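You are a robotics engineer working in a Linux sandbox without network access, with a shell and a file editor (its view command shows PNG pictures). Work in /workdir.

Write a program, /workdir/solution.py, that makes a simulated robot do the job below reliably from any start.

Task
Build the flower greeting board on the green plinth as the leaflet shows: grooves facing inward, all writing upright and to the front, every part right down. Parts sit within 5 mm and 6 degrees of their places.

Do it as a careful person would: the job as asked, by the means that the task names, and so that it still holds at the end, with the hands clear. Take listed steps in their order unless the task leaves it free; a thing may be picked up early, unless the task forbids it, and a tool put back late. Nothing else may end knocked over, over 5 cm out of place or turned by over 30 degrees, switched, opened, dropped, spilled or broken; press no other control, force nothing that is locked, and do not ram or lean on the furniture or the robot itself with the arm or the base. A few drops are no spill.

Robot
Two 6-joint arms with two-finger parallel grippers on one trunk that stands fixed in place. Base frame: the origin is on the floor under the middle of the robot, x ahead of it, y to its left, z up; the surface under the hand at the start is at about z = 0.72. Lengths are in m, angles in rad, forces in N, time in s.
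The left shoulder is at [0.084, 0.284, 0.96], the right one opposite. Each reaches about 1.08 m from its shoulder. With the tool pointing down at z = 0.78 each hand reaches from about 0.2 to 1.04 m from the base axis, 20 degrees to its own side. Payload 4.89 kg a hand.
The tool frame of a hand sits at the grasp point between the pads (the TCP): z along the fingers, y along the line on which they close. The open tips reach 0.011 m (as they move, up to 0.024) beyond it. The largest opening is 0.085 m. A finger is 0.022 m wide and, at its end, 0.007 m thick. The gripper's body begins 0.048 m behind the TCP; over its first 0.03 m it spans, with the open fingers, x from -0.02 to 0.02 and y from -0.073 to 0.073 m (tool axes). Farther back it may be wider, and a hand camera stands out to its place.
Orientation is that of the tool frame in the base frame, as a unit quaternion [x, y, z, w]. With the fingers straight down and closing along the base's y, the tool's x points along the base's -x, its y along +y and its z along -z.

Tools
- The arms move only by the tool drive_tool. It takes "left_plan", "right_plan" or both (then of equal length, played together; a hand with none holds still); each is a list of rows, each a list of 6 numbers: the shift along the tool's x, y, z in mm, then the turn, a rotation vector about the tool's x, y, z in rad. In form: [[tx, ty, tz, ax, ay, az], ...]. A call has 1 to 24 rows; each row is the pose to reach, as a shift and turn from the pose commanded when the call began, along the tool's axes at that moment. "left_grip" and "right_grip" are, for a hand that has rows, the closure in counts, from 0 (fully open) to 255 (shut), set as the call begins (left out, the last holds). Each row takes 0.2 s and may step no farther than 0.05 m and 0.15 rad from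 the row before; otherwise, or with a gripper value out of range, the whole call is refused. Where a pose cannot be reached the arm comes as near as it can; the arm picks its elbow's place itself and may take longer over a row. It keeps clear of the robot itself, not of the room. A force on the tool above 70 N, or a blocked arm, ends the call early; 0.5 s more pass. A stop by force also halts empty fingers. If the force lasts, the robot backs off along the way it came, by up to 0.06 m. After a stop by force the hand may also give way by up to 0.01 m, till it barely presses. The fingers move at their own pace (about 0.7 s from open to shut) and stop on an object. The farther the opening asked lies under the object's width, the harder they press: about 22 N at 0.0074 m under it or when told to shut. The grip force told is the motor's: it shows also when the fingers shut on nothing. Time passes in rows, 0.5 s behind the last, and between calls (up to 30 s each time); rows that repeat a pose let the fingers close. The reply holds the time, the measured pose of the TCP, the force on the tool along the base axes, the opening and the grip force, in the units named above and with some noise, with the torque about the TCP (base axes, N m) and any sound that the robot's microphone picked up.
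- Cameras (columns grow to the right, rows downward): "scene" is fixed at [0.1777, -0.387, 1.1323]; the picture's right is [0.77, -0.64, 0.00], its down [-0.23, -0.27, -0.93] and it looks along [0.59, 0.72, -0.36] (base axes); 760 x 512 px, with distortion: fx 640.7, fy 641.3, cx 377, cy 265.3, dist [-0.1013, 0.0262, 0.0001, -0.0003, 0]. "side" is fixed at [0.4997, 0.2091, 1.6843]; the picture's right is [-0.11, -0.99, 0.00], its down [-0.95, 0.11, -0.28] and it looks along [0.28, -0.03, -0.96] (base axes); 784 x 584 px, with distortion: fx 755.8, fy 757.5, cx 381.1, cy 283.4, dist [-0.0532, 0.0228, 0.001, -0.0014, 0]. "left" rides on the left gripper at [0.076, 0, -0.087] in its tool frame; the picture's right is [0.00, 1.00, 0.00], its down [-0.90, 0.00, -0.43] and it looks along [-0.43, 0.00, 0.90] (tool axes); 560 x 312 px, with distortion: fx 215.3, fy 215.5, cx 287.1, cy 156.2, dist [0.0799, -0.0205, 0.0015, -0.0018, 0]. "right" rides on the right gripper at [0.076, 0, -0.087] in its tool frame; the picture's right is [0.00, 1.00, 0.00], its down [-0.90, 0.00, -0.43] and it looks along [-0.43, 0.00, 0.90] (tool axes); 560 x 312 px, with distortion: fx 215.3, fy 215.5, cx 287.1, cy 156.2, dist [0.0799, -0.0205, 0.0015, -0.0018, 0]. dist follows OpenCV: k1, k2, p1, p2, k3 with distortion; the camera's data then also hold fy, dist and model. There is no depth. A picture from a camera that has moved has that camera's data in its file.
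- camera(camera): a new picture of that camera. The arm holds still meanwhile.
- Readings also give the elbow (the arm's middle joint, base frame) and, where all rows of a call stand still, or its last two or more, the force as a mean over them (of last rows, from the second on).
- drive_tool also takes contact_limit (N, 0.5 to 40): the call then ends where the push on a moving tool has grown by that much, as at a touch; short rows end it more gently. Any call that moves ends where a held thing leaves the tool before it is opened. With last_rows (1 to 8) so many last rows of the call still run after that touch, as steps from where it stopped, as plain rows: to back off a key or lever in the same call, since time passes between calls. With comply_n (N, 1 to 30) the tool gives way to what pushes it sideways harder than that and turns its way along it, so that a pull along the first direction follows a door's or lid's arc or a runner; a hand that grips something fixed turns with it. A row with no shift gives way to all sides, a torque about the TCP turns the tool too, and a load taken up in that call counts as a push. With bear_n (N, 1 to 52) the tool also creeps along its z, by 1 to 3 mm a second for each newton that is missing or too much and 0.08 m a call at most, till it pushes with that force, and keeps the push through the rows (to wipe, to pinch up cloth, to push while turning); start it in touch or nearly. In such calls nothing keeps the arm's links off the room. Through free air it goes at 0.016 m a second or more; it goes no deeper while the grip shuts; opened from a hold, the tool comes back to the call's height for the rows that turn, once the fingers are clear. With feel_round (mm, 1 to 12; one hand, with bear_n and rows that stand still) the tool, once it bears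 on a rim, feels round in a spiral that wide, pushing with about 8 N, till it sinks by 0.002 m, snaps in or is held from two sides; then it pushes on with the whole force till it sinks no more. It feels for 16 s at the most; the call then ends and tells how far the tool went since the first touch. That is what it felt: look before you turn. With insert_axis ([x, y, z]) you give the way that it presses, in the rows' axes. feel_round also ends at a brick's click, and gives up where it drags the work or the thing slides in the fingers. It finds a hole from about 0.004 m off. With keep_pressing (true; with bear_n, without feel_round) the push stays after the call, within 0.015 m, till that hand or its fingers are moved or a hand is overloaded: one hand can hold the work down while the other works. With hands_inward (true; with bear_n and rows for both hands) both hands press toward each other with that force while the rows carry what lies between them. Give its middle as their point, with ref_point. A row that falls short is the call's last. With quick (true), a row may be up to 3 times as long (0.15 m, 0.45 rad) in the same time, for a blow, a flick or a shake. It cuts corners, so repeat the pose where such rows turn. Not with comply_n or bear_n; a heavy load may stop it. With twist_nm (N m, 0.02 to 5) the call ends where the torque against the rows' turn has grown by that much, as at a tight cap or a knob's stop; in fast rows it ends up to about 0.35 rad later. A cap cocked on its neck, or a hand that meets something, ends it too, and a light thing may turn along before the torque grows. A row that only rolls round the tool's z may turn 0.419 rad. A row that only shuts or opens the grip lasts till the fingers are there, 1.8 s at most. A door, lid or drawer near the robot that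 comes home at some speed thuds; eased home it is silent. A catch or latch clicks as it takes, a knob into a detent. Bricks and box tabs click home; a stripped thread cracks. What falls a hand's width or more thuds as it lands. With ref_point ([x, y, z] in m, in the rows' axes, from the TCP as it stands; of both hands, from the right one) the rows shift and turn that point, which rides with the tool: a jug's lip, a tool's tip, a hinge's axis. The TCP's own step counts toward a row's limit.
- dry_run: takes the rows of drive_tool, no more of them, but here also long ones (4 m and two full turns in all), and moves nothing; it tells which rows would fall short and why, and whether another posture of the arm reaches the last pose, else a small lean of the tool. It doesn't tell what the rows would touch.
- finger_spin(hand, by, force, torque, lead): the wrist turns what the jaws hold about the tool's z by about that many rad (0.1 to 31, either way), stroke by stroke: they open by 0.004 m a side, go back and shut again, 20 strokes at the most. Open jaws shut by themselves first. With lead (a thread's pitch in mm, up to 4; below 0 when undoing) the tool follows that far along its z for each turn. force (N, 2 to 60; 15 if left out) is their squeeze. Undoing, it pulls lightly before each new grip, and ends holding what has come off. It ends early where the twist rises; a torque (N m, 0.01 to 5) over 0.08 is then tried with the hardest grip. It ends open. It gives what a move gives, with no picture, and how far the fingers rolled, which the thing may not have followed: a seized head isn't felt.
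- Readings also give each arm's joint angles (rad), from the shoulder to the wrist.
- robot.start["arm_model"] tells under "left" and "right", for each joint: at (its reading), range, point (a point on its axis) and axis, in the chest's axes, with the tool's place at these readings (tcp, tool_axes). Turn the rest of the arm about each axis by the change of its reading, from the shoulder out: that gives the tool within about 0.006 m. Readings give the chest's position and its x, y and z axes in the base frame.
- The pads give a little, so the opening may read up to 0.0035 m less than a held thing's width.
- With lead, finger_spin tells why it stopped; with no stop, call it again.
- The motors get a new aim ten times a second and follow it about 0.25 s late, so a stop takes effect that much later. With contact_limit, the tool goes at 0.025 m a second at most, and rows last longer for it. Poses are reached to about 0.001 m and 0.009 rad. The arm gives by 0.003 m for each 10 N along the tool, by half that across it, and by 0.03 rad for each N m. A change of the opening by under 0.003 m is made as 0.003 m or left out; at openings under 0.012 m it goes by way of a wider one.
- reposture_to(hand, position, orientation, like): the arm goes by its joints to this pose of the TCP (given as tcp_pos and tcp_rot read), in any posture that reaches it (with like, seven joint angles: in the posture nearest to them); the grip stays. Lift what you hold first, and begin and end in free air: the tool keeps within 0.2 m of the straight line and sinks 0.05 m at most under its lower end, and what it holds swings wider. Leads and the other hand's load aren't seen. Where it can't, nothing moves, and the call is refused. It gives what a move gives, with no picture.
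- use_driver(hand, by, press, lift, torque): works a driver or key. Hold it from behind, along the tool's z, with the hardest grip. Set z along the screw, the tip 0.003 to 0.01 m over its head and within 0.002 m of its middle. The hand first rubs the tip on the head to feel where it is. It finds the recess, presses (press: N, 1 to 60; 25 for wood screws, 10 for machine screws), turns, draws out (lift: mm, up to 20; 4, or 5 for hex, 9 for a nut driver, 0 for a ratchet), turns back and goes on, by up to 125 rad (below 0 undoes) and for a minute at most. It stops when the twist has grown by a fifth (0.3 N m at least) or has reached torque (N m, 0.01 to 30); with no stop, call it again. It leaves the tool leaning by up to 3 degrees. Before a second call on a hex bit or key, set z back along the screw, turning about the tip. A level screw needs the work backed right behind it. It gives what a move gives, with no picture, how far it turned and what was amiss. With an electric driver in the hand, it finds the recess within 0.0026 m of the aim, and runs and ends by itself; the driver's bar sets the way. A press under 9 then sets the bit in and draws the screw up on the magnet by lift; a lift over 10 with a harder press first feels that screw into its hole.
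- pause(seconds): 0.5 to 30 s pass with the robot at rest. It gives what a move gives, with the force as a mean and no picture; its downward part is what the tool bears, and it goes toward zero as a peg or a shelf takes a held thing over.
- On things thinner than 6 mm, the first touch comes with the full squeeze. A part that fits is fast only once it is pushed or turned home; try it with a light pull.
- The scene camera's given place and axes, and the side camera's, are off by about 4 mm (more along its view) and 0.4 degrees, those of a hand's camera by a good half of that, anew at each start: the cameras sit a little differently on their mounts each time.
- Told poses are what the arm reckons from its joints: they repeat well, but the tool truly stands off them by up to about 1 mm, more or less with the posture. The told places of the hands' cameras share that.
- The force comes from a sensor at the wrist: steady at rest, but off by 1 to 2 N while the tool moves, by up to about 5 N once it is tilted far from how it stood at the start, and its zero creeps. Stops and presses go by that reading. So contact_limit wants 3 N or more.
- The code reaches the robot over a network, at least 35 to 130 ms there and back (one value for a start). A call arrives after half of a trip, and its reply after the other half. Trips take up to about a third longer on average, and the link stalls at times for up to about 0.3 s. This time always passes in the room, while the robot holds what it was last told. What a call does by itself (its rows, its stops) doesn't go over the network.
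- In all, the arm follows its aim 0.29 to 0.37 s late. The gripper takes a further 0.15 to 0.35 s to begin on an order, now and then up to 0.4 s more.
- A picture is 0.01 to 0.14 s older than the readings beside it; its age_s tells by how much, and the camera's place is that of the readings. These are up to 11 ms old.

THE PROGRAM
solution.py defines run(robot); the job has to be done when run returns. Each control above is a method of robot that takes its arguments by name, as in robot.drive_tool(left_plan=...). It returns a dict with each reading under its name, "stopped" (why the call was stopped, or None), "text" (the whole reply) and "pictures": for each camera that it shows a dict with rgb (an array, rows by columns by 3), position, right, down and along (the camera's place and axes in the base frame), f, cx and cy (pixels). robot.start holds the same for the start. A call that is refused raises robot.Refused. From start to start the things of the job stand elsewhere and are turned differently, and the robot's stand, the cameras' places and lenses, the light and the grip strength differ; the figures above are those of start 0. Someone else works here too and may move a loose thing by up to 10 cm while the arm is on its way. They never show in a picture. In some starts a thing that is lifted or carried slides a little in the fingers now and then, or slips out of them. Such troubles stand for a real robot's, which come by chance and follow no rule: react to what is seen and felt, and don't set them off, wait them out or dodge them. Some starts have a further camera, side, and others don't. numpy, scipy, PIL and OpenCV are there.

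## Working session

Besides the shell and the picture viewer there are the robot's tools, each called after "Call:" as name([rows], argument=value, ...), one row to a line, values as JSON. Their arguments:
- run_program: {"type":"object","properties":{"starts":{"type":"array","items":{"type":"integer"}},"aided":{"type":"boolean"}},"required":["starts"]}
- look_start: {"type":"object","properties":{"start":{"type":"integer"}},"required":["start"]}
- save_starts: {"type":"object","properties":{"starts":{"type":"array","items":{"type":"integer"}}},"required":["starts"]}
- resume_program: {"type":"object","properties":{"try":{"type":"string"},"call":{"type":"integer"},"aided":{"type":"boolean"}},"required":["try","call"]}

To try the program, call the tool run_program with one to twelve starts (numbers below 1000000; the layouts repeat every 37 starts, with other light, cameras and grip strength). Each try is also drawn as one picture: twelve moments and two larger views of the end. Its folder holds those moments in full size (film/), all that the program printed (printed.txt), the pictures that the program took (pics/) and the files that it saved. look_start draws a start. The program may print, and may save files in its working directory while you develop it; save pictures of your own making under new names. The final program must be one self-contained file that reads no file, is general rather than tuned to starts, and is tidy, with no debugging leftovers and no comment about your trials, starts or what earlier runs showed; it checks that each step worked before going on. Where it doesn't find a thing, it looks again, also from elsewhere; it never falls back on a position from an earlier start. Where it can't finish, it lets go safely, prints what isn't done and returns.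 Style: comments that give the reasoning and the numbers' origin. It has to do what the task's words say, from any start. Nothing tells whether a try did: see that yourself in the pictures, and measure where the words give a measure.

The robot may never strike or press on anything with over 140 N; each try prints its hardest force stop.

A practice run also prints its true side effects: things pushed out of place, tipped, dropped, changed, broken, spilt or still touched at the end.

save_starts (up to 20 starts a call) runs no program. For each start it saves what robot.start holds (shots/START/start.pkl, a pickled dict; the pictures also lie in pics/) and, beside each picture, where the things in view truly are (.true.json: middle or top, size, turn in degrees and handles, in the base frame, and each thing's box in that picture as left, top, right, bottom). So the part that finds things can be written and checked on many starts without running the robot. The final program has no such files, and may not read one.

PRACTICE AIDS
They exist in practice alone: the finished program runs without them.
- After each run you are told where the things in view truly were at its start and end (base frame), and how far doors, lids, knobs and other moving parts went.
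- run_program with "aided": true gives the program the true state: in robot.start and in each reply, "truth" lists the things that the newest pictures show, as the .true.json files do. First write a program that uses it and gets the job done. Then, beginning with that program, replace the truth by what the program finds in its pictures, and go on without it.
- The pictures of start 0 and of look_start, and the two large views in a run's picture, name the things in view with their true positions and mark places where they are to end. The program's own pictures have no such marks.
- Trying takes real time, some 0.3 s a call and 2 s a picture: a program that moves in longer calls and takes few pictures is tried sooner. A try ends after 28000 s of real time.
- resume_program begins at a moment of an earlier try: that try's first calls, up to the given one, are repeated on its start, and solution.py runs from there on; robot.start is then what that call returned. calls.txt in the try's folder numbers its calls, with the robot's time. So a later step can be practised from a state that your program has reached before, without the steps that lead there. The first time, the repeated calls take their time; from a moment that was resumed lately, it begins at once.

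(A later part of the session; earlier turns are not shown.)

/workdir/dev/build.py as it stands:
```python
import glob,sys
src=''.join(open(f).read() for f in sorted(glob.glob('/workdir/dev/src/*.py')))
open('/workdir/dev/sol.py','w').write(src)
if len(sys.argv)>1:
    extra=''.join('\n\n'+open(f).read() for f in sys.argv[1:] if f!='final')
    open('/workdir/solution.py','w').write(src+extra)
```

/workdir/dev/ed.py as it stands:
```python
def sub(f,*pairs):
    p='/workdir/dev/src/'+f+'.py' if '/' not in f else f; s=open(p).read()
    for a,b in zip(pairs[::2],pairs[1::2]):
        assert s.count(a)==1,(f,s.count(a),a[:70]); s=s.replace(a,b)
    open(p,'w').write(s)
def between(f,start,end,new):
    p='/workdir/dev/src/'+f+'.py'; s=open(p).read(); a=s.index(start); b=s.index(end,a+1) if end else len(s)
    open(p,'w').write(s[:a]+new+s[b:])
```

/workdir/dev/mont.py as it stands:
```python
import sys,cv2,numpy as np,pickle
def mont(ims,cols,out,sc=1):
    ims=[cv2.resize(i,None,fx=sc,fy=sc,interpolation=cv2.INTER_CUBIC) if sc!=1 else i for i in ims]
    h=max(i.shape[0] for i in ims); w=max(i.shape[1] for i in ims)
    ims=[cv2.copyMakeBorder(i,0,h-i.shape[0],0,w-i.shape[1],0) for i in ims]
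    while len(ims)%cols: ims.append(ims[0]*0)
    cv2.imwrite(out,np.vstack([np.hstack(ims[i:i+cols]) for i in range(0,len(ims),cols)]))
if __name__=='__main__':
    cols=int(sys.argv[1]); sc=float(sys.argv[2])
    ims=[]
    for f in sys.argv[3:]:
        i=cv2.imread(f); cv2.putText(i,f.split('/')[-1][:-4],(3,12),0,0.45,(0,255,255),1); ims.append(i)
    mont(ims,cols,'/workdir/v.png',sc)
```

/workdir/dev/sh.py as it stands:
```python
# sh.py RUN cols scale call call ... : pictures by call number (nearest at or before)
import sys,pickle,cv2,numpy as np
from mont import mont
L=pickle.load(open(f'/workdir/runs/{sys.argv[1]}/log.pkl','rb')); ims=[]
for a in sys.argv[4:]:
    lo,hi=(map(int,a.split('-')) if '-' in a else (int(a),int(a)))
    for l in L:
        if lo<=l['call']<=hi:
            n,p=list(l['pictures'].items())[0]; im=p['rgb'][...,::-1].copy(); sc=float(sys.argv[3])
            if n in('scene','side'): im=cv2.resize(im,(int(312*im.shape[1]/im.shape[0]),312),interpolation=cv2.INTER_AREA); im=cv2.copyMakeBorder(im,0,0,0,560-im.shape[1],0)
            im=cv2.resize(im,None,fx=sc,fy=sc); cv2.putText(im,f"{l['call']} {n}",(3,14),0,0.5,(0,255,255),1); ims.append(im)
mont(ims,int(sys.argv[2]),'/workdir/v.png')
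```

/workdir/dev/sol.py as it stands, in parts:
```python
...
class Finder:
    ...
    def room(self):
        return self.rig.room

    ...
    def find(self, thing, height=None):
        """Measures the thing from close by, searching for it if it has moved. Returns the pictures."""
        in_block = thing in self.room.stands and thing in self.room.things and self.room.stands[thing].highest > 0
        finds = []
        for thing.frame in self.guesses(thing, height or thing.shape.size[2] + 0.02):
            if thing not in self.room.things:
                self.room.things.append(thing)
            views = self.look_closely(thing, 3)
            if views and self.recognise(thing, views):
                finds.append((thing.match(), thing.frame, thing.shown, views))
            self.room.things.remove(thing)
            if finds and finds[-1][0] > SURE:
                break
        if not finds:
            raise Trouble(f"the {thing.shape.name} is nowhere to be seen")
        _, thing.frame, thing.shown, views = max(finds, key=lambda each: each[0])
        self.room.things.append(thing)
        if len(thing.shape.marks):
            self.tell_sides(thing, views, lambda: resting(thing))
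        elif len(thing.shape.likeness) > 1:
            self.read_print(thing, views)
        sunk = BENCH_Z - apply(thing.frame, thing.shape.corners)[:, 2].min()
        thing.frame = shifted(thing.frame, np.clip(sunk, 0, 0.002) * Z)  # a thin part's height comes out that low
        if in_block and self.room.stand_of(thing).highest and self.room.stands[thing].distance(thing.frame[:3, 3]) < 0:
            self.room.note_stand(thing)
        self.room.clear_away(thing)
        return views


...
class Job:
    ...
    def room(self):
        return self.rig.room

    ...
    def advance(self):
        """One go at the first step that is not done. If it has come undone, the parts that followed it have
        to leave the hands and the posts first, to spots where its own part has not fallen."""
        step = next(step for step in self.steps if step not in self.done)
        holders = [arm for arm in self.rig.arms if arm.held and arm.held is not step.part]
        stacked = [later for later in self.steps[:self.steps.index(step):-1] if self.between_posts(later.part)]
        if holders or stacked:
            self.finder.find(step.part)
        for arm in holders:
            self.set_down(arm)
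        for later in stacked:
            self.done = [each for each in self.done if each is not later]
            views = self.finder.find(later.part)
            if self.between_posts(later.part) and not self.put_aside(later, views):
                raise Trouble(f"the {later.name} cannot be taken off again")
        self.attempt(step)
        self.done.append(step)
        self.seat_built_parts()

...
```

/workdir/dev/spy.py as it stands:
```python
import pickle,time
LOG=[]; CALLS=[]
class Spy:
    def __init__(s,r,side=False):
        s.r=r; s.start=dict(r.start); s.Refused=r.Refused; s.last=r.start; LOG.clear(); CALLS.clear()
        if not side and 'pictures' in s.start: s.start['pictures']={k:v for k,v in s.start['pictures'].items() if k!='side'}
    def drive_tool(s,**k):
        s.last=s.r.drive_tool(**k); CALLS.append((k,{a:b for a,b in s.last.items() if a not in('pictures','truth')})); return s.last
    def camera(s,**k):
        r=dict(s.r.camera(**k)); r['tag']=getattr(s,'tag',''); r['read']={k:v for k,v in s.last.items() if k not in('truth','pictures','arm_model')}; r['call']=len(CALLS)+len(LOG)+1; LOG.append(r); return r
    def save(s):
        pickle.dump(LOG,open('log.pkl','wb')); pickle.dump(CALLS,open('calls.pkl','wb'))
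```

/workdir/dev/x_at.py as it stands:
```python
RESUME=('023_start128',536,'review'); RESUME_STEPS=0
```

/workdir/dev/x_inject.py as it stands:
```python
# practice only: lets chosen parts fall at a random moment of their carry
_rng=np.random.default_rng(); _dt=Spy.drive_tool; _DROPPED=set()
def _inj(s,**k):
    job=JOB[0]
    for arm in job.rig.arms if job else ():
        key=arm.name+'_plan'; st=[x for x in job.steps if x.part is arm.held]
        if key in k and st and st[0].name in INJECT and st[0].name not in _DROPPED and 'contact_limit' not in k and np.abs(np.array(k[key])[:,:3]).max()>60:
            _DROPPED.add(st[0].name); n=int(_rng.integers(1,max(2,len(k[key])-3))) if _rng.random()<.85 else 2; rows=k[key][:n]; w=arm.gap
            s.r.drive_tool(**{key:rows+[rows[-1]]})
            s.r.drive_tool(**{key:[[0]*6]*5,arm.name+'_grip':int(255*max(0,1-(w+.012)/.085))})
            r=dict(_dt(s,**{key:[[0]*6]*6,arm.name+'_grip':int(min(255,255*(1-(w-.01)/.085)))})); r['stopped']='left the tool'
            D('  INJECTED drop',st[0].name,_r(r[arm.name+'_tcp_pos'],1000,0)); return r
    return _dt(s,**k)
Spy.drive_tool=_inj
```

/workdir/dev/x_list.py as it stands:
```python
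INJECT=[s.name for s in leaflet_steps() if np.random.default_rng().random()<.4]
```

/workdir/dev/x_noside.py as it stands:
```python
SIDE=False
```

```bash
cd /workdir/dev; export PYTHONPATH=.:$PYTHONPATH; python verdict.py 037 | grep -v "^ " ; sed -n '/INJECTED drop red/,$p' ../runs/037_start153/debug.txt | cut -c1-170 | head -90
```

```text
037_start150 ['card [-1.  1.  0.] y0 t5']  393  861s END cpu 172 rss 557
037_start151 OK  444  958s END cpu 193 rss 598
037_start152 OK  355  771s END cpu 152 rss 455
037_start153 ['red lett [   3. -217.  -59.] y4 t90', 'blue lett [-236.  -99.  -88.] y-10 t0', 'crown [  46. -238. -173.] y7 t90', 'posy [197. -69. -20.] y0 t86', 'posy [ 21. -69. -20.] y0 t86', 'card [ 206. -190.  -13.] y-10 t0']  918 2077s END cpu 468 rss 758
 191  449s   INJECTED drop red panel [705 146 883]
 191  449s  ! drive the red panel slipped out of the left hand
 192  452s STEP red panel
 199  466s  posts ['[-100.5 20.0]', '[100.5 19.8]'] ['err[-0.4 -1.2 0.5] y', 'err[-0.1 -2.1 0.5] y'] pl 0.90
 213  499s  recognise red panel True 0.87 le88/88 le113/120 le87/106 e29/33 err[-0.1 -2.0 -1.3] yaw -0.3 tilt 99.9/100
 213  499s   sides red panel [-0.00 -0.24 -0.00 -0.22][0 0]
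 213  499s  found red panel False 3 err[-0.1 -2.0 0.2] yaw -0.3 tilt 99.9/100
 213  499s  ! NO PICK
 219  515s  recognise board True 0.88 le250/262 le218/270 le192/200 e223/245 at[851 135 810] tilt 0.1
 219  515s  found board True 3 at[851 135 810] tilt 0.1
 225  527s  recognise crown True 0.75 le79/131 le184/204 le81/109 e19/27 err[0.1 -1.7 -0.9] yaw -179.6 tilt 2.3/0
 225  527s  found crown True 3 err[0.1 -1.7 -0.3] yaw -179.6 tilt 2.3/0
 231  538s  recognise posy True 0.70 le33/48 le39/46 le33/41 e11/22 err[0.2 -2.6 1.4] yaw -14.1 tilt 72.0/67
 231  538s  found posy True 3 err[0.2 -2.6 1.4] yaw -14.1 tilt 72.0/67
 231  538s  ! attempt no hand could take the red panel where it was
 231  538s STEP red panel
 238  553s  posts ['[-100.3 20.0]', '[100.5 20.0]'] ['err[-0.1 -1.2 0.5] y', 'err[0.0 -1.7 0.5] ya'] pl 0.91
 244  565s  recognise red panel True 0.94 le115/116 le79/79 le121/123 e67/72 err[0.5 -0.9 -1.6] yaw 179.8 tilt 80.2/100
 244  565s   sides red panel [-0.00 -0.08 -0.00 -0.16][0 -0]
 246  573s   sides red panel [-0.00 -0.11 -0.00 -0.17][-0 0]
 248  576s   sides red panel [-0.00 -0.14 -0.00 -0.19][0 0]
 248  576s  found red panel False 5 err[0.7 -0.8 0.1] yaw 179.8 tilt 80.2/100
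 248  576s  ! NO PICK
 254  590s  recognise board True 0.81 le210/265 le187/200 le244/310 e200/240 at[851 135 810] tilt 0.1
 254  590s  found board True 3 at[851 135 810] tilt 0.1
 262  612s  recognise blue panel True 0.89 le72/73 le55/63 le74/74 e51/52 err[-0.3 -1.8 0.2] yaw 0.1 tilt 0.2/0
 264  616s  found blue panel True 4 err[-0.4 -1.8 0.3] yaw 0.1 tilt 0.2/0
 270  627s  recognise crown True 0.80 le153/179 le159/197 le153/186 e35/58 err[-0.1 -1.5 -0.8] yaw -179.6 tilt 1.6/0
 270  627s  found crown True 3 err[-0.1 -1.5 -0.5] yaw -179.6 tilt 1.6/0
 276  639s  recognise posy True 0.68 le29/36 le31/41 le31/40 e3/9 err[-0.4 -2.3 1.3] yaw -16.9 tilt 69.7/67
 276  639s  found posy True 3 err[-0.4 -2.3 1.3] yaw -16.9 tilt 69.7/67
 280  669s   felt 4 short [0.4 0.0 0.8] F [-0.4, -0.6, 1.0]
 282  676s  NUDGED [12.9 -20.3 -5.6]
 288  686s  recognise posy True 0.62 le30/52 le37/48 le36/51 e3/6 err[0.4 -1.7 0.8] yaw -130.1 tilt 69.3/67
 288  686s  found posy True 3 err[0.4 -1.7 0.8] yaw -130.1 tilt 69.3/67
 288  686s  ! attempt no hand could take the red panel where it was
 289  690s STEP red panel
 296  705s  posts ['[-100.2 19.9]', '[100.7 19.8]'] ['err[-0.3 -1.3 0.5] y', 'err[-0.1 -2.2 0.5] y'] pl 0.85
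 303  722s  recognise red panel True 0.88 le85/87 le114/115 le87/106 e28/47 err[-0.9 -3.5 -3.4] yaw 179.9 tilt 90.0/92
 303  722s   sides red panel [-0.00 -0.16 -0.00 -0.14][0 0]
 305  727s   sides red panel [-0.00 -0.39 -0.00 -0.36][-0 0]
 305  727s  found red panel False 4 err[-0.6 -3.7 -3.2] yaw -179.8 tilt 89.9/92
 305  727s  ! NO PICK
 311  740s  recognise crown True 0.72 le80/134 le183/204 le81/124 e20/27 err[-0.2 -1.9 -0.5] yaw -179.4 tilt 2.3/0
 311  740s  found crown True 3 err[-0.2 -1.9 -0.0] yaw -179.4 tilt 2.3/0
 318  754s  recognise posy True 0.70 le37/48 le41/55 le41/50 e3/4 err[-0.3 -1.7 0.3] yaw -129.1 tilt 67.1/67
 318  754s  found posy True 3 err[-0.3 -1.7 0.3] yaw -129.1 tilt 67.1/67
 324  767s  recognise crown True 0.83 le167/189 le113/139 le174/203 e32/47 err[-0.2 -1.6 -1.1] yaw -179.7 tilt 1.2/0
 324  767s  found crown True 3 err[-0.2 -1.6 -0.5] yaw -179.7 tilt 1.2/0
 331  784s  closed left gap 32.0 tcp [0 -0 34] z [-0.00 0.00 -1.00] look 174/204 sc134/152 ri62/83 le82/94 e59/81 err[-0.0 -1.5 -0.8] yaw -179.7 tilt 0.7/0
 333  794s   INJECTED drop crown [698 58 847]
 333  794s  ! drive the crown slipped out of the left hand
 334  797s STEP red panel
 342  814s  posts ['[-100.9 20.0]', '[100.3 19.9]'] ['err[-0.2 -1.3 0.5] y', 'err[0.2 -2.2 0.5] ya'] pl 0.90
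 348  825s  recognise red panel True 0.60 le77/111 le79/129 le65/109 e40/53 err[0.5 -0.5 -0.4] yaw -179.9 tilt 83.0/97
 348  825s   sides red panel [-0.00 -0.13 -0.00 -0.12][-0 0]
 350  830s   sides red panel [-0.00 -0.12 -0.00 -0.16][0 0]
 352  833s   sides red panel [-0.00 -0.14 -0.00 -0.18][0 0]
 352  833s  found red panel False 5 err[0.5 -1.5 0.6] yaw -179.9 tilt 83.0/97
 359  849s   felt 6 short [-3.3 0.0 32.6] F [-0.1, 0.9, 3.1]
 360  852s  ! close_on the fingers met something on their way to the red panel
 361  855s STEP red panel
 369  873s  posts ['[-100.3 20.1]', '[99.9 19.5]'] ['err[0.2 -1.5 0.5] ya', 'err[0.1 -1.9 0.5] ya'] pl 0.90
 377  894s  recognise red panel True 0.68 le76/114 le95/119 ri63/94 e15/34 err[-0.5 -3.0 -1.0] yaw -179.8 tilt 82.8/97
 377  894s   sides red panel [-0.00 -0.14 -0.00 -0.16][0 0]
 379  899s   sides red panel [-0.00 -0.14 -0.00 -0.19][0 0]
 381  903s   sides red panel [-0.00 -0.15 -0.00 -0.23][-0 0]
 381  903s  found red panel False 5 err[-0.1 -0.6 0.9] yaw -179.8 tilt 82.8/97
 387  915s   felt 6 short [-3.0 0.1 32.2] F [-0.3, 0.5, 2.8]
 388  917s  ! close_on the fingers met something on their way to the red panel
 389  921s STEP red panel
 396  933s  posts ['[-100.9 20.3]', '[99.8 20.0]'] ['err[0.2 -1.3 0.5] ya', 'err[0.2 -1.9 0.6] ya'] pl 0.88
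 403  946s  recognise red panel True 0.65 le80/112 le82/129 ri65/94 e35/43 err[0.3 -1.4 -0.7] yaw 0.1 tilt 96.7/97
 403  946s   sides red panel [-0.00 -0.13 -0.00 -0.13][0 -0]
 405  950s   sides red panel [-0.00 -0.21 -0.00 -0.17][-0 -0]
 405  950s  found red panel False 4 err[0.4 -1.4 0.4] yaw 0.0 tilt 96.7/97
 410  958s   felt 6 short [-3.2 -0.1 32.2] F [-0.6, 0.7, 3.6]
 411  960s  ! close_on the fingers met something on their way to the red panel
 411  960s STEP red panel
 418  972s  posts ['[-100.1 20.1]', '[100.8 19.4]'] ['err[0.1 -1.2 0.5] ya', 'err[0.0 -1.9 0.5] ya'] pl 0.86
 425  984s  recognise red panel True 0.56 ri62/113 ri76/129 le63/104 e34/52 err[1.0 -0.6 -0.6] yaw 0.2 tilt 96.6/96
 438 1010s  recognise red panel True 0.57 le61/105 le84/128 ri62/113 e38/52 err[1.6 -1.2 -0.1] yaw 0.4 tilt 95.6/96
 462 1044s  overview 12
 468 1065s  recognise red panel True 0.62 le81/111 le67/129 le71/97 e33/55 err[0.2 -1.5 -1.2] yaw -179.9 tilt 83.2/96
 468 1065s   sides red panel [-0.00 -0.14 -0.00 -0.17][0 0]
 470 1069s   sides red panel [-0.00 -0.15 -0.00 -0.17][0 0]
 472 1072s   sides red panel [-0.00 -0.17 -0.00 -0.18][0 0]
 472 1072s  found red panel False 5 err[0.2 -1.6 0.7] yaw -180.0 tilt 83.2/96
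 472 1072s  ! NO PICK
 478 1085s  recognise posy True 0.73 le36/45 le42/51 le38/47 e4/5 err[-0.1 -1.7 0.3] yaw -129.1 tilt 67.4/67
```

View /workdir/runs/037_start153/film.png

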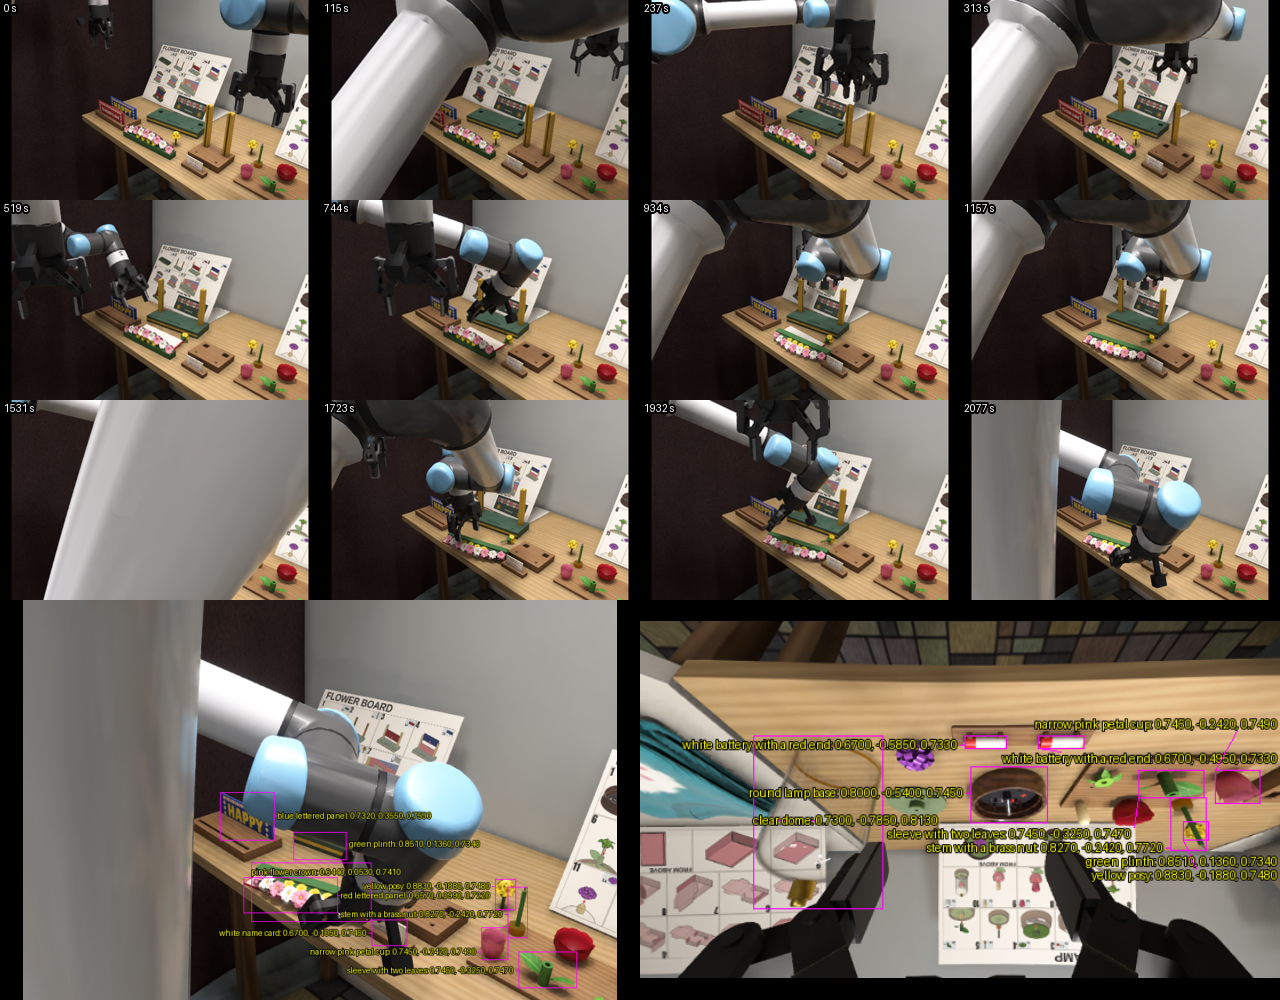

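```bash
cd /workdir/dev; export PYTHONPATH=.:$PYTHONPATH; sed -n '/^ 478 /,$p' ../runs/037_start153/debug.txt | grep -v "posts\|STEP" | cut -c1-150 | head -40; python sh.py 037_start153 3 0.8 209-213 344-348 520-540 2>&1 | tail -3
```

```text
 478 1085s  recognise posy True 0.73 le36/45 le42/51 le38/47 e4/5 err[-0.1 -1.7 0.3] yaw -129.1 tilt 67.4/67
 478 1085s  found posy True 3 err[-0.1 -1.7 0.3] yaw -129.1 tilt 67.4/67
 484 1136s  NUDGED [-66.8 18.1 0.0]
 484 1136s  ! attempt no hand could take the red panel where it was
 501 1174s  recognise red panel False 0.28 ri1/31 ri18/26 e0/0 err[-88.6 -203.6 37.0] yaw 5.4 tilt 1.7/90
 513 1200s  recognise red panel False 0.30 ri29/116 ri23/95 ri52/120 e2/35 err[-141.9 -244.6 16.3] yaw -22.2 tilt 101.7/90
 538 1244s  overview 12
 538 1244s  ! find the red panel is nowhere to be seen
 560 1312s  recognise red panel False 0.55 ri29/51 ri35/52 e0/17 err[-102.8 -790.3 45.8] yaw -13.2 tilt 2.4/90
 566 1325s  recognise red panel False 0.24 ri7/69 ri21/112 ri43/103 e12/54 err[-218.8 -633.0 36.9] yaw 87.2 tilt 1.4/90
 573 1342s  recognise red panel False 0.32 ri33/81 ri19/69 e13/18 err[-232.5 -678.2 44.2] yaw 56.5 tilt 2.1/90
 579 1354s  recognise red panel False 0.17 ri0/18 ri21/92 ri0/1 e2/22 err[-188.5 -938.2 36.4] yaw 92.7 tilt 0.5/90
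 603 1396s  overview 12
 609 1416s  recognise red panel False 0.28 ri36/101 ri5/33 e3/40 err[-263.2 -746.0 33.0] yaw 79.9 tilt 2.3/90
 615 1428s  recognise red panel False 0.27 ri19/73 ri25/77 e1/32 err[-249.2 -732.8 36.3] yaw 51.4 tilt 1.4/90
 615 1428s  ! find the red panel is nowhere to be seen
 634 1465s  recognise red panel False 0.37 ri41/112 ri65/127 ri30/114 e0/53 err[-132.5 -708.4 -0.2] yaw 166.1 tilt 91.5/90
 660 1516s  overview 12
 666 1539s  recognise red panel False 0.32 ri29/77 ri4/45 ri39/90 e8/43 err[247.1 -1088.5 0.5] yaw 166.0 tilt 90.0/90
 672 1548s  recognise red panel False 0.33 ri25/81 ri26/65 ri24/66 e1/40 err[281.7 -1019.6 0.4] yaw 75.8 tilt 90.0/90
 678 1562s  recognise red panel False 0.24 le33/104 le13/76 le0/1 e6/29 err[-80.7 -138.4 35.2] yaw 69.7 tilt 3.4/90
 678 1562s  ! find the red panel is nowhere to be seen
 698 1607s  recognise red panel True 0.53 le14/43 le66/94 e0/5 err[-13.8 -16.2 12.4] yaw 173.7 tilt 85.5/90
 705 1625s  recognise red panel False 0.26 le30/81 le2/32 e4/11 err[-222.3 -262.2 38.6] yaw 106.1 tilt 1.1/90
 712 1641s  recognise red panel False 0.34 le28/73 le21/62 e0/21 err[-198.0 -539.1 35.2] yaw 32.0 tilt 2.3/90
 719 1656s  recognise red panel False 0.30 le17/77 le30/72 e4/30 err[-232.8 -693.4 38.4] yaw 48.3 tilt 1.1/90
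 743 1696s  overview 12
 743 1696s   sides red panel [-0.00 -0.04 -0.00 -0.04][-0 0]
 745 1710s   sides red panel [-0.00 -0.12 -0.00 -0.20][-0 0]
 747 1712s   sides red panel [-0.00 -0.21 -0.00 -0.37][-0 0]
 747 1712s  found red panel False 5 err[-9.6 -21.5 12.5] yaw 172.0 tilt 85.5/90
 752 1723s  ! pick the red panel has moved
 767 1752s  recognise red panel False 0.32 ri52/113 ri55/129 le15/127 e1/53 err[-8.8 -19.6 14.4] yaw 173.3 tilt 76.8/90
 780 1777s  recognise red panel False 0.35 ri8/43 ri44/105 le37/94 e3/51 err[-109.2 -189.9 0.6] yaw -14.1 tilt 90.0/90
 789 1799s  recognise red panel False 0.34 le28/105 le14/56 le48/88 e0/15 err[-119.4 -292.7 24.0] yaw -25.1 tilt 62.9/90
 797 1819s  recognise red panel False 0.28 ri0/14 ri21/58 ri17/50 e6/27 err[-129.0 -715.7 37.8] yaw 33.4 tilt 1.7/90
 804 1836s  recognise red panel False 0.26 ri0/13 ri27/68 ri15/61 e0/35 err[-118.2 -608.5 36.4] yaw 54.7 tilt 1.6/90
 829 1882s  overview 12
 836 1905s  recognise red panel False 0.29 ri30/129 le47/91 le26/120 e0/50 err[-121.9 -222.8 -0.2] yaw 165.2 tilt 90.0/90
 844 1925s  recognise red panel False 0.33 le31/83 e1/29 err[-103.6 -270.0 37.8] yaw 19.3 tilt 1.8/90
```

View /workdir/v.png

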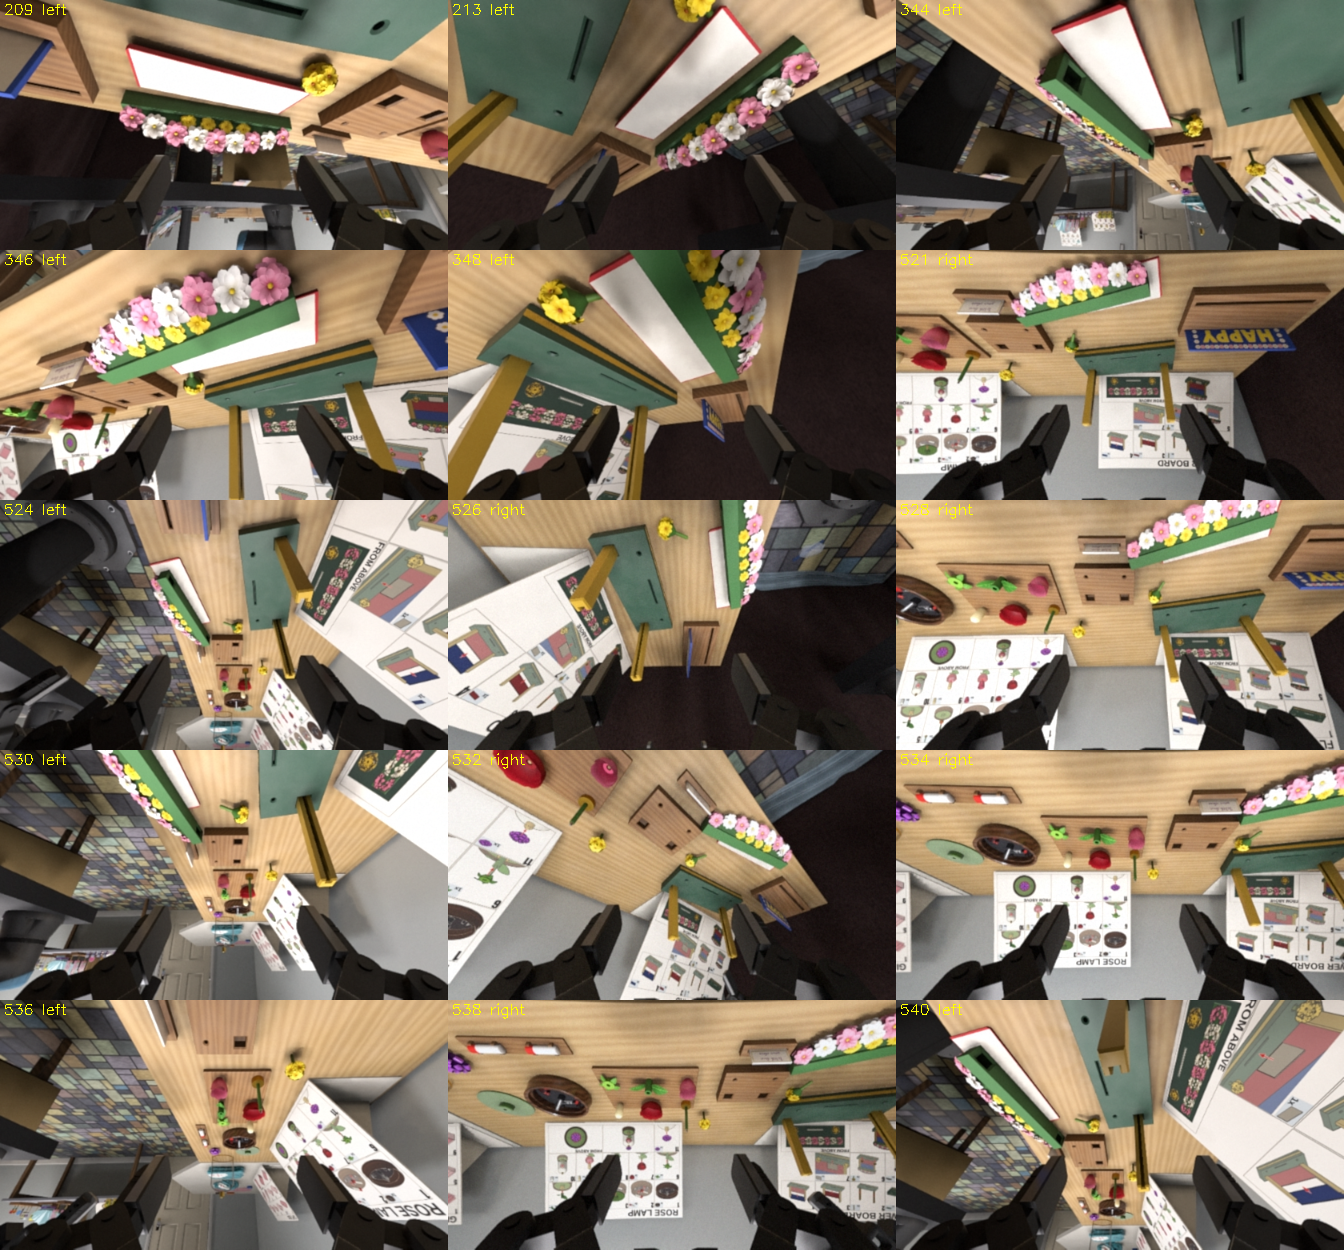

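```bash
cd /workdir/dev; export PYTHONPATH=.:$PYTHONPATH; cat x_resume.py; python - <<'EOF'
from ed import *
sub('90_job','''        step = next(step for step in self.steps if step not in self.done)
        holders =''','''        step = next(step for step in self.steps if step not in self.done)
        for other in self.steps:  # whatever else has fallen may lie in the way
            if other is not step and other.part not in self.room.things:
                with contextlib.suppress(Trouble):  # it may show once this step's part is off it
                    self.finder.find(other.part)
        holders =''')
sub('85_find','''        finds = []
        for thing.frame''','''        finds, last = [], thing.frame
        for thing.frame''','''        if not finds:
            raise''','''        if not finds:
            thing.frame = last  # the next search begins there again
            raise''')
EOF
grep -c INJECTED ../runs/037_start153/debug.txt; grep -n "INJECTED" ../runs/037_start153/debug.txt; sed -n 336,346p ../runs/037_start153/calls.txt | cut -c1-100
```

```text
RESUME=(None,0,'attempt')
def _resume(robot):
    import glob
    name,call,what=RESUME; d=glob.glob(f'/workdir/runs/{name}*')[0]
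    snaps,views,start=pickle.load(open(d+'/snaps.pkl','rb')); blob=[b for c,n,b in snaps if n==what and c==call][-1]; G=_run.__globals__
    class U(pickle.Unpickler):
        def persistent_load(u,pid):
            k,x=pid
            if k=='class': return G[x]
            if k=='shape': return [v for v in _SH if v.name==x][0]
            return None
    job,args,marks=U(io.BytesIO(blob)).load()
    for v in _SH: v.marks,v.slides=marks[v.name]
    for a in job.rig.arms: a.linkage=Linkage(start['arm_model'][a.name],start['chest position'])
    job.rig.first_views=[]; job.rig.robot=robot; robot.start=start
    if not hasattr(job.room,'blocks'):
        r=job.room; t=list(r.stands)[0]; keep=r.stands[t]; r.stand_of=lambda t:keep; r.note_stand(t); del r.stand_of
    if not hasattr(job,'failed_grasps'): job.failed_grasps=[]
    JOB[0]=job; job.persist(job.rise)
    try:
        for _ in range(RESUME_STEPS):
            if len(job.done)<8: job.persist(job.advance)
        if len(job.done)==8:
            if job.persist(job.review): job.complete()
    except SETBACKS as t: print('Stopped',t)
    print('done',[s.name for s in job.done])
_run0=_run; _run=_resume
3
12:  70  184s   INJECTED drop left post [786 -65 961]
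41: 191  449s   INJECTED drop red panel [705 146 883]
91: 333  794s   INJECTED drop crown [698 58 847]
336 786.1 s drive_tool
337 789.6 s drive_tool
338 791.8 s drive_tool
339 794.2 s drive_tool
340 796.9 s drive_tool
341 803.0 s drive_tool
342 803.1 s camera
343 807.0 s drive_tool
344 807.1 s camera
345 810.6 s drive_tool
346 813.8 s drive_tool
```

```bash
cd /workdir/dev; export PYTHONPATH=.:$PYTHONPATH; echo "RESUME=('037_start153',334,'attempt'); RESUME_STEPS=3" > x_at.py; python build.py spy.py x_debug.py x_noside.py x_resume.py x_at.py; tail -3 ../solution.py
```

```text
RESUME=('037_start153',334,'attempt'); RESUME_STEPS=3
```

Call:
resume_program(try="037_start153", call=340, aided=true)

```text
start 153: the program ran to its end; ended at 1547 s after 327 calls; force stops 0; side effects: none; picture: runs/038_start153/film.png
truly, at the start (base frame, m): green plinth middle [0.851, 0.136, 0.734], turned -80.0 degrees; red lettered panel middle [0.668, 0.355, 0.759], turned -90.0 degrees; blue lettered panel middle [0.732, 0.355, 0.759], turned -90.0 degrees; gold grooved post middle [0.785, -0.065, 0.812], turned -180.0 degrees; yellow posy middle [0.734, 0.034, 0.748], turned 114.0 degrees; gold grooved post middle [0.785, -0.145, 0.812], turned -180.0 degrees; yellow posy middle [0.883, -0.188, 0.748], turned 79.0 degrees; pink flower crown middle [0.659, 0.103, 0.751], turned 95.0 degrees; white name card middle [0.67, -0.105, 0.745], turned -90.0 degrees; narrow pink petal cup middle [0.745, -0.242, 0.749], turned -90.0 degrees; sleeve with two leaves middle [0.745, -0.325, 0.747], turned -90.0 degrees; stem with a brass nut middle [0.827, -0.242, 0.772], turned -90.0 degrees; wide red petal cup middle [0.827, -0.33, 0.747], turned -90.0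 degrees; pale green calyx middle [0.745, -0.412, 0.738], turned -90.0 degrees; cream light bud middle [0.827, -0.41, 0.752], turned -90.0 degrees; white battery with a red end middle [0.67, -0.495, 0.733], turned -90.0 degrees
truly, at the end (base frame, m): green plinth middle [0.851, 0.136, 0.734], turned -80.0 degrees; red lettered panel middle [0.871, 0.14, 0.781], turned -80.0 degrees; blue lettered panel middle [0.871, 0.139, 0.847], turned -81.0 degrees; gold grooved post middle [0.854, 0.238, 0.812], turned -81.0 degrees; yellow posy middle [0.778, 0.01, 0.736], turned -125.0 degrees; gold grooved post middle [0.888, 0.041, 0.812], turned 99.0 degrees; yellow posy middle [0.883, -0.188, 0.748], turned 79.0 degrees; pink flower crown middle [0.871, 0.139, 0.914], turned 100.0 degrees; white name card middle [0.67, -0.105, 0.745], turned -90.0 degrees; flower board leaflet middle [1.034, 0.26, 0.853], turned -90.0 degrees; narrow pink petal cup middle [0.745, -0.242, 0.749], turned -90.0 degrees; stem with a brass nut middle [0.827, -0.242, 0.772], turned -90.0 degrees
no hand could take the red panel where it was; trying again
the red panel slipped out of the right hand; trying again
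done ['left post', 'right post', 'red panel', 'blue panel', 'crown']
```

```bash
cd /workdir; d=$(ls -d runs/* | tail -1); echo $d; grep -v "posts\|sides" $d/debug.txt | cut -c1-150 | head -70
```

```text
runs/038_start153
  13  821s  recognise crown True 0.62 le105/144 le123/204 le89/147 e10/25 err[0.0 -1.6 0.8] yaw 179.8 tilt 95.3/97
  13  821s  found crown True 3 err[0.0 -1.6 0.8] yaw 179.8 tilt 95.3/97
  13  821s STEP red panel
  28  857s  recognise red panel True 0.90 le72/73 le83/85 le61/65 e39/49 err[-0.5 -1.5 -1.2] yaw 0.2 tilt 96.9/97
  32  865s  found red panel False 5 err[-0.6 -1.4 0.7] yaw 0.1 tilt 96.9/97
  32  865s  ! NO PICK
  38  881s  recognise board True 0.84 le236/261 le199/217 le232/302 e196/244 at[851 134 810] tilt 0.0
  38  881s  found board True 3 at[851 134 810] tilt 0.0
  45  899s  recognise crown True 0.57 le70/155 le82/126 le135/203 e24/43 err[0.5 -1.4 0.1] yaw 179.7 tilt 96.9/97
  58  927s  recognise crown True 0.56 le77/151 le118/188 le114/199 e39/61 err[0.4 -1.1 -0.2] yaw 179.9 tilt 97.7/97
  82  966s  overview 12
  89  990s  recognise crown True 0.76 le52/116 ri191/203 ri146/174 e34/44 err[0.8 -0.4 0.5] yaw -180.0 tilt 96.6/97
  89  990s  found crown True 3 err[0.8 -0.4 0.5] yaw -180.0 tilt 96.6/97
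  96 1009s  recognise posy True 0.74 ri36/45 ri30/32 ri39/49 e3/5 err[1.4 -0.5 -0.4] yaw -129.7 tilt 67.5/67
  96 1009s  found posy True 3 err[1.4 -0.5 -0.4] yaw -129.7 tilt 67.5/67
 103 1023s  recognise crown True 0.80 ri101/136 ri173/198 ri141/172 e18/42 err[1.8 -0.4 -0.2] yaw 179.7 tilt 97.0/97
 103 1023s  found crown True 3 err[1.8 -0.4 -0.2] yaw 179.7 tilt 97.0/97
 111 1042s  closed right gap 62.0 tcp [1 11 31] z [-0.13 -0.99 0.00] look 8/175 sc113/131 ri108/142 le39/44 e48/64 err[0.4 0.1 0.4] yaw 179.8 tilt 97.
 115 1061s   felt 4 short [-0.6 -0.2 10.5] F [-1.2, 1.0, 2.4]
 117 1066s  set down
 123 1077s  recognise crown True 0.79 ri161/193 ri119/156 ri156/185 e26/42 err[0.3 -0.8 0.3] yaw -179.7 tilt 89.0/90
 123 1077s  found crown True 3 err[0.3 -0.8 0.8] yaw -179.7 tilt 89.0/90
 123 1077s  ! attempt no hand could take the red panel where it was
 123 1077s STEP red panel
 137 1107s  recognise red panel True 0.91 ri109/112 ri125/129 le94/103 e34/50 err[1.8 -0.7 -1.4] yaw -179.8 tilt 83.0/97
 137 1107s  found red panel False 3 err[1.8 -0.7 0.6] yaw -179.8 tilt 83.0/97
 145 1129s  closed right gap 66.0 tcp [0 16 33] z [-0.00 -1.00 0.00] look 91/102 sc80/82 ri127/128 le37/48 e82/101 err[1.4 0.2 -0.9] yaw -179.8 tilt 8
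 146 1131s  ! drive the red panel slipped out of the right hand
 146 1131s STEP red panel
 168 1177s  recognise red panel True 0.92 ri105/109 le128/129 le104/113 e50/56 err[0.8 -1.3 -1.1] yaw 180.0 tilt 81.8/98
 172 1186s  found red panel False 5 err[0.6 -1.1 0.2] yaw 180.0 tilt 81.8/98
 180 1205s  closed right gap 66.0 tcp [50 16 33] z [-0.00 -1.00 0.00] look 127/129 sc85/89 ri92/92 le39/46 e138/163 err[1.2 -1.0 -1.5] yaw -179.8 tilt
 187 1221s  gauge 0.84 ri69/70 le63/79 le91/98 e19/21 slid [-2 3 -1 26 -1 -3] err[0.0 -1.7 -0.4] yaw 179.7 tilt 16.1/164 | pl 0.90 e74/87
 197 1239s  gauge 0.83 ri64/68 le92/96 le74/95 e7/8 slid [1 -0 0 -8 -1 0] err[0.9 -2.2 -0.0] yaw -179.6 tilt 19.4/161 | pl 0.90 e74/87
 209 1280s  gauge 0.83 ri65/71 le77/87 le92/108 e2/5 slid [-2 -0 -1 7 -0 3] err[0.3 -1.1 0.4] yaw -0.4 tilt 24.4/24 | pl 0.90 e74/87
 213 1293s  closed left gap 4.7 tcp [58 0 65] z [0.13 0.00 -0.99] look ri65/71 le77/87 le92/108 e2/5 err[0.2 -1.1 0.5] yaw -0.5 tilt 24.5/24
 215 1298s  handed right -> left
 223 1313s  gauge 0.85 le21/22 sc20/22 ri93/97 e29/42 slid [1 -0 0 2 0 -0] err[-0.2 -1.0 0.3] yaw -0.2 tilt 0.5/0 | pl 0.84 e43/51
 232 1334s  sits red panel True 0.73 le43/44 ri25/36 e0/0 [-0.4 0.2 -1.2 7.9 1.6 -2.8] [0.52 -0.00 0.08 -0.00][-2 2]
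 232 1334s DONE red panel err[0.0 -2.0 -1.1] yaw -0.4 tilt 0.5/0 cpu 95
 232 1334s STEP blue panel
 251 1376s  recognise blue panel True 0.92 ri95/96 le73/76 le73/74 e38/44 err[0.3 -1.8 0.3] yaw 0.1 tilt 0.1/0
 251 1376s  found blue panel True 3 err[0.3 -1.8 0.3] yaw 0.1 tilt 0.1/0
 258 1396s  closed left gap 4.7 tcp [-0 0 58] z [0.00 0.00 -1.00] look /76 le73/74 sc34/38 ri0/0 le65/66 e41/50 err[0.2 -1.8 0.4] yaw -0.2 tilt 0.3/0
 265 1405s  gauge 0.83 le28/28 sc25/30 ri85/92 e27/41 slid [-1 -0 1 1 2 -0] err[0.4 -0.6 0.7] yaw -0.4 tilt 0.1/0 | pl 0.84 e42/47
 273 1422s  sits blue panel True 0.86 le71/71 ri51/58 e0/0 [-0.6 -0.1 -2.7 -1.5 -6.3 -3.4] [0.58 -0.00 0.02 -0.00][-0 2]
 273 1422s DONE blue panel err[0.3 -0.8 -2.7] yaw -0.4 tilt 0.4/0 cpu 105
 273 1422s STEP crown
 288 1454s  recognise crown True 0.80 ri112/149 ri160/192 ri163/187 e35/48 err[0.4 -1.0 0.2] yaw -179.7 tilt 89.5/90
 288 1454s  found crown True 3 err[0.4 -1.0 0.4] yaw -179.7 tilt 89.5/90
 296 1474s  closed right gap 61.5 tcp [1 4 31] z [-0.13 -0.99 0.00] look 149 ri160/192 ri163/187 ri103/138 e35/48 err[0.6 0.1 0.4] yaw -180.0 tilt 89.
 305 1500s  gauge 0.85 ri57/67 le137/161 le170/186 e18/30 slid [2 2 -1 42 2 2] err[-0.1 -2.2 -1.1] yaw -179.6 tilt 14.0/13 | pl 0.88 e89/105
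 309 1513s  closed left gap 32.5 tcp [-78 0 34] z [-0.13 0.00 -0.99] look ri57/67 le137/161 le170/186 e18/30 err[-0.7 -1.6 -1.3] yaw -180.0 tilt 14.0/
 311 1518s  handed right -> left
 319 1533s  gauge 0.79 le30/34 ri143/172 e27/40 slid [0 -0 1 -1 -6 0] err[0.1 -1.6 -0.8] yaw -180.0 tilt 0.4/2 | pl 0.81 e37/46
 327 1546s  sits crown True 0.79 le62/82 ri173/202 e27/41 [-1.0 1.4 0.3 17.8 2.5 13.2] None
 327 1546s DONE crown err[0.6 -1.0 -0.7] yaw -179.8 tilt 1.0/0 cpu 116
 327 1546s END cpu 116 rss 606
```

```bash
cd /workdir/dev; export PYTHONPATH=.:$PYTHONPATH; python build.py spy.py x_debug.py x_noside.py x_list.py x_inject.py
```

```text
(no output)
```

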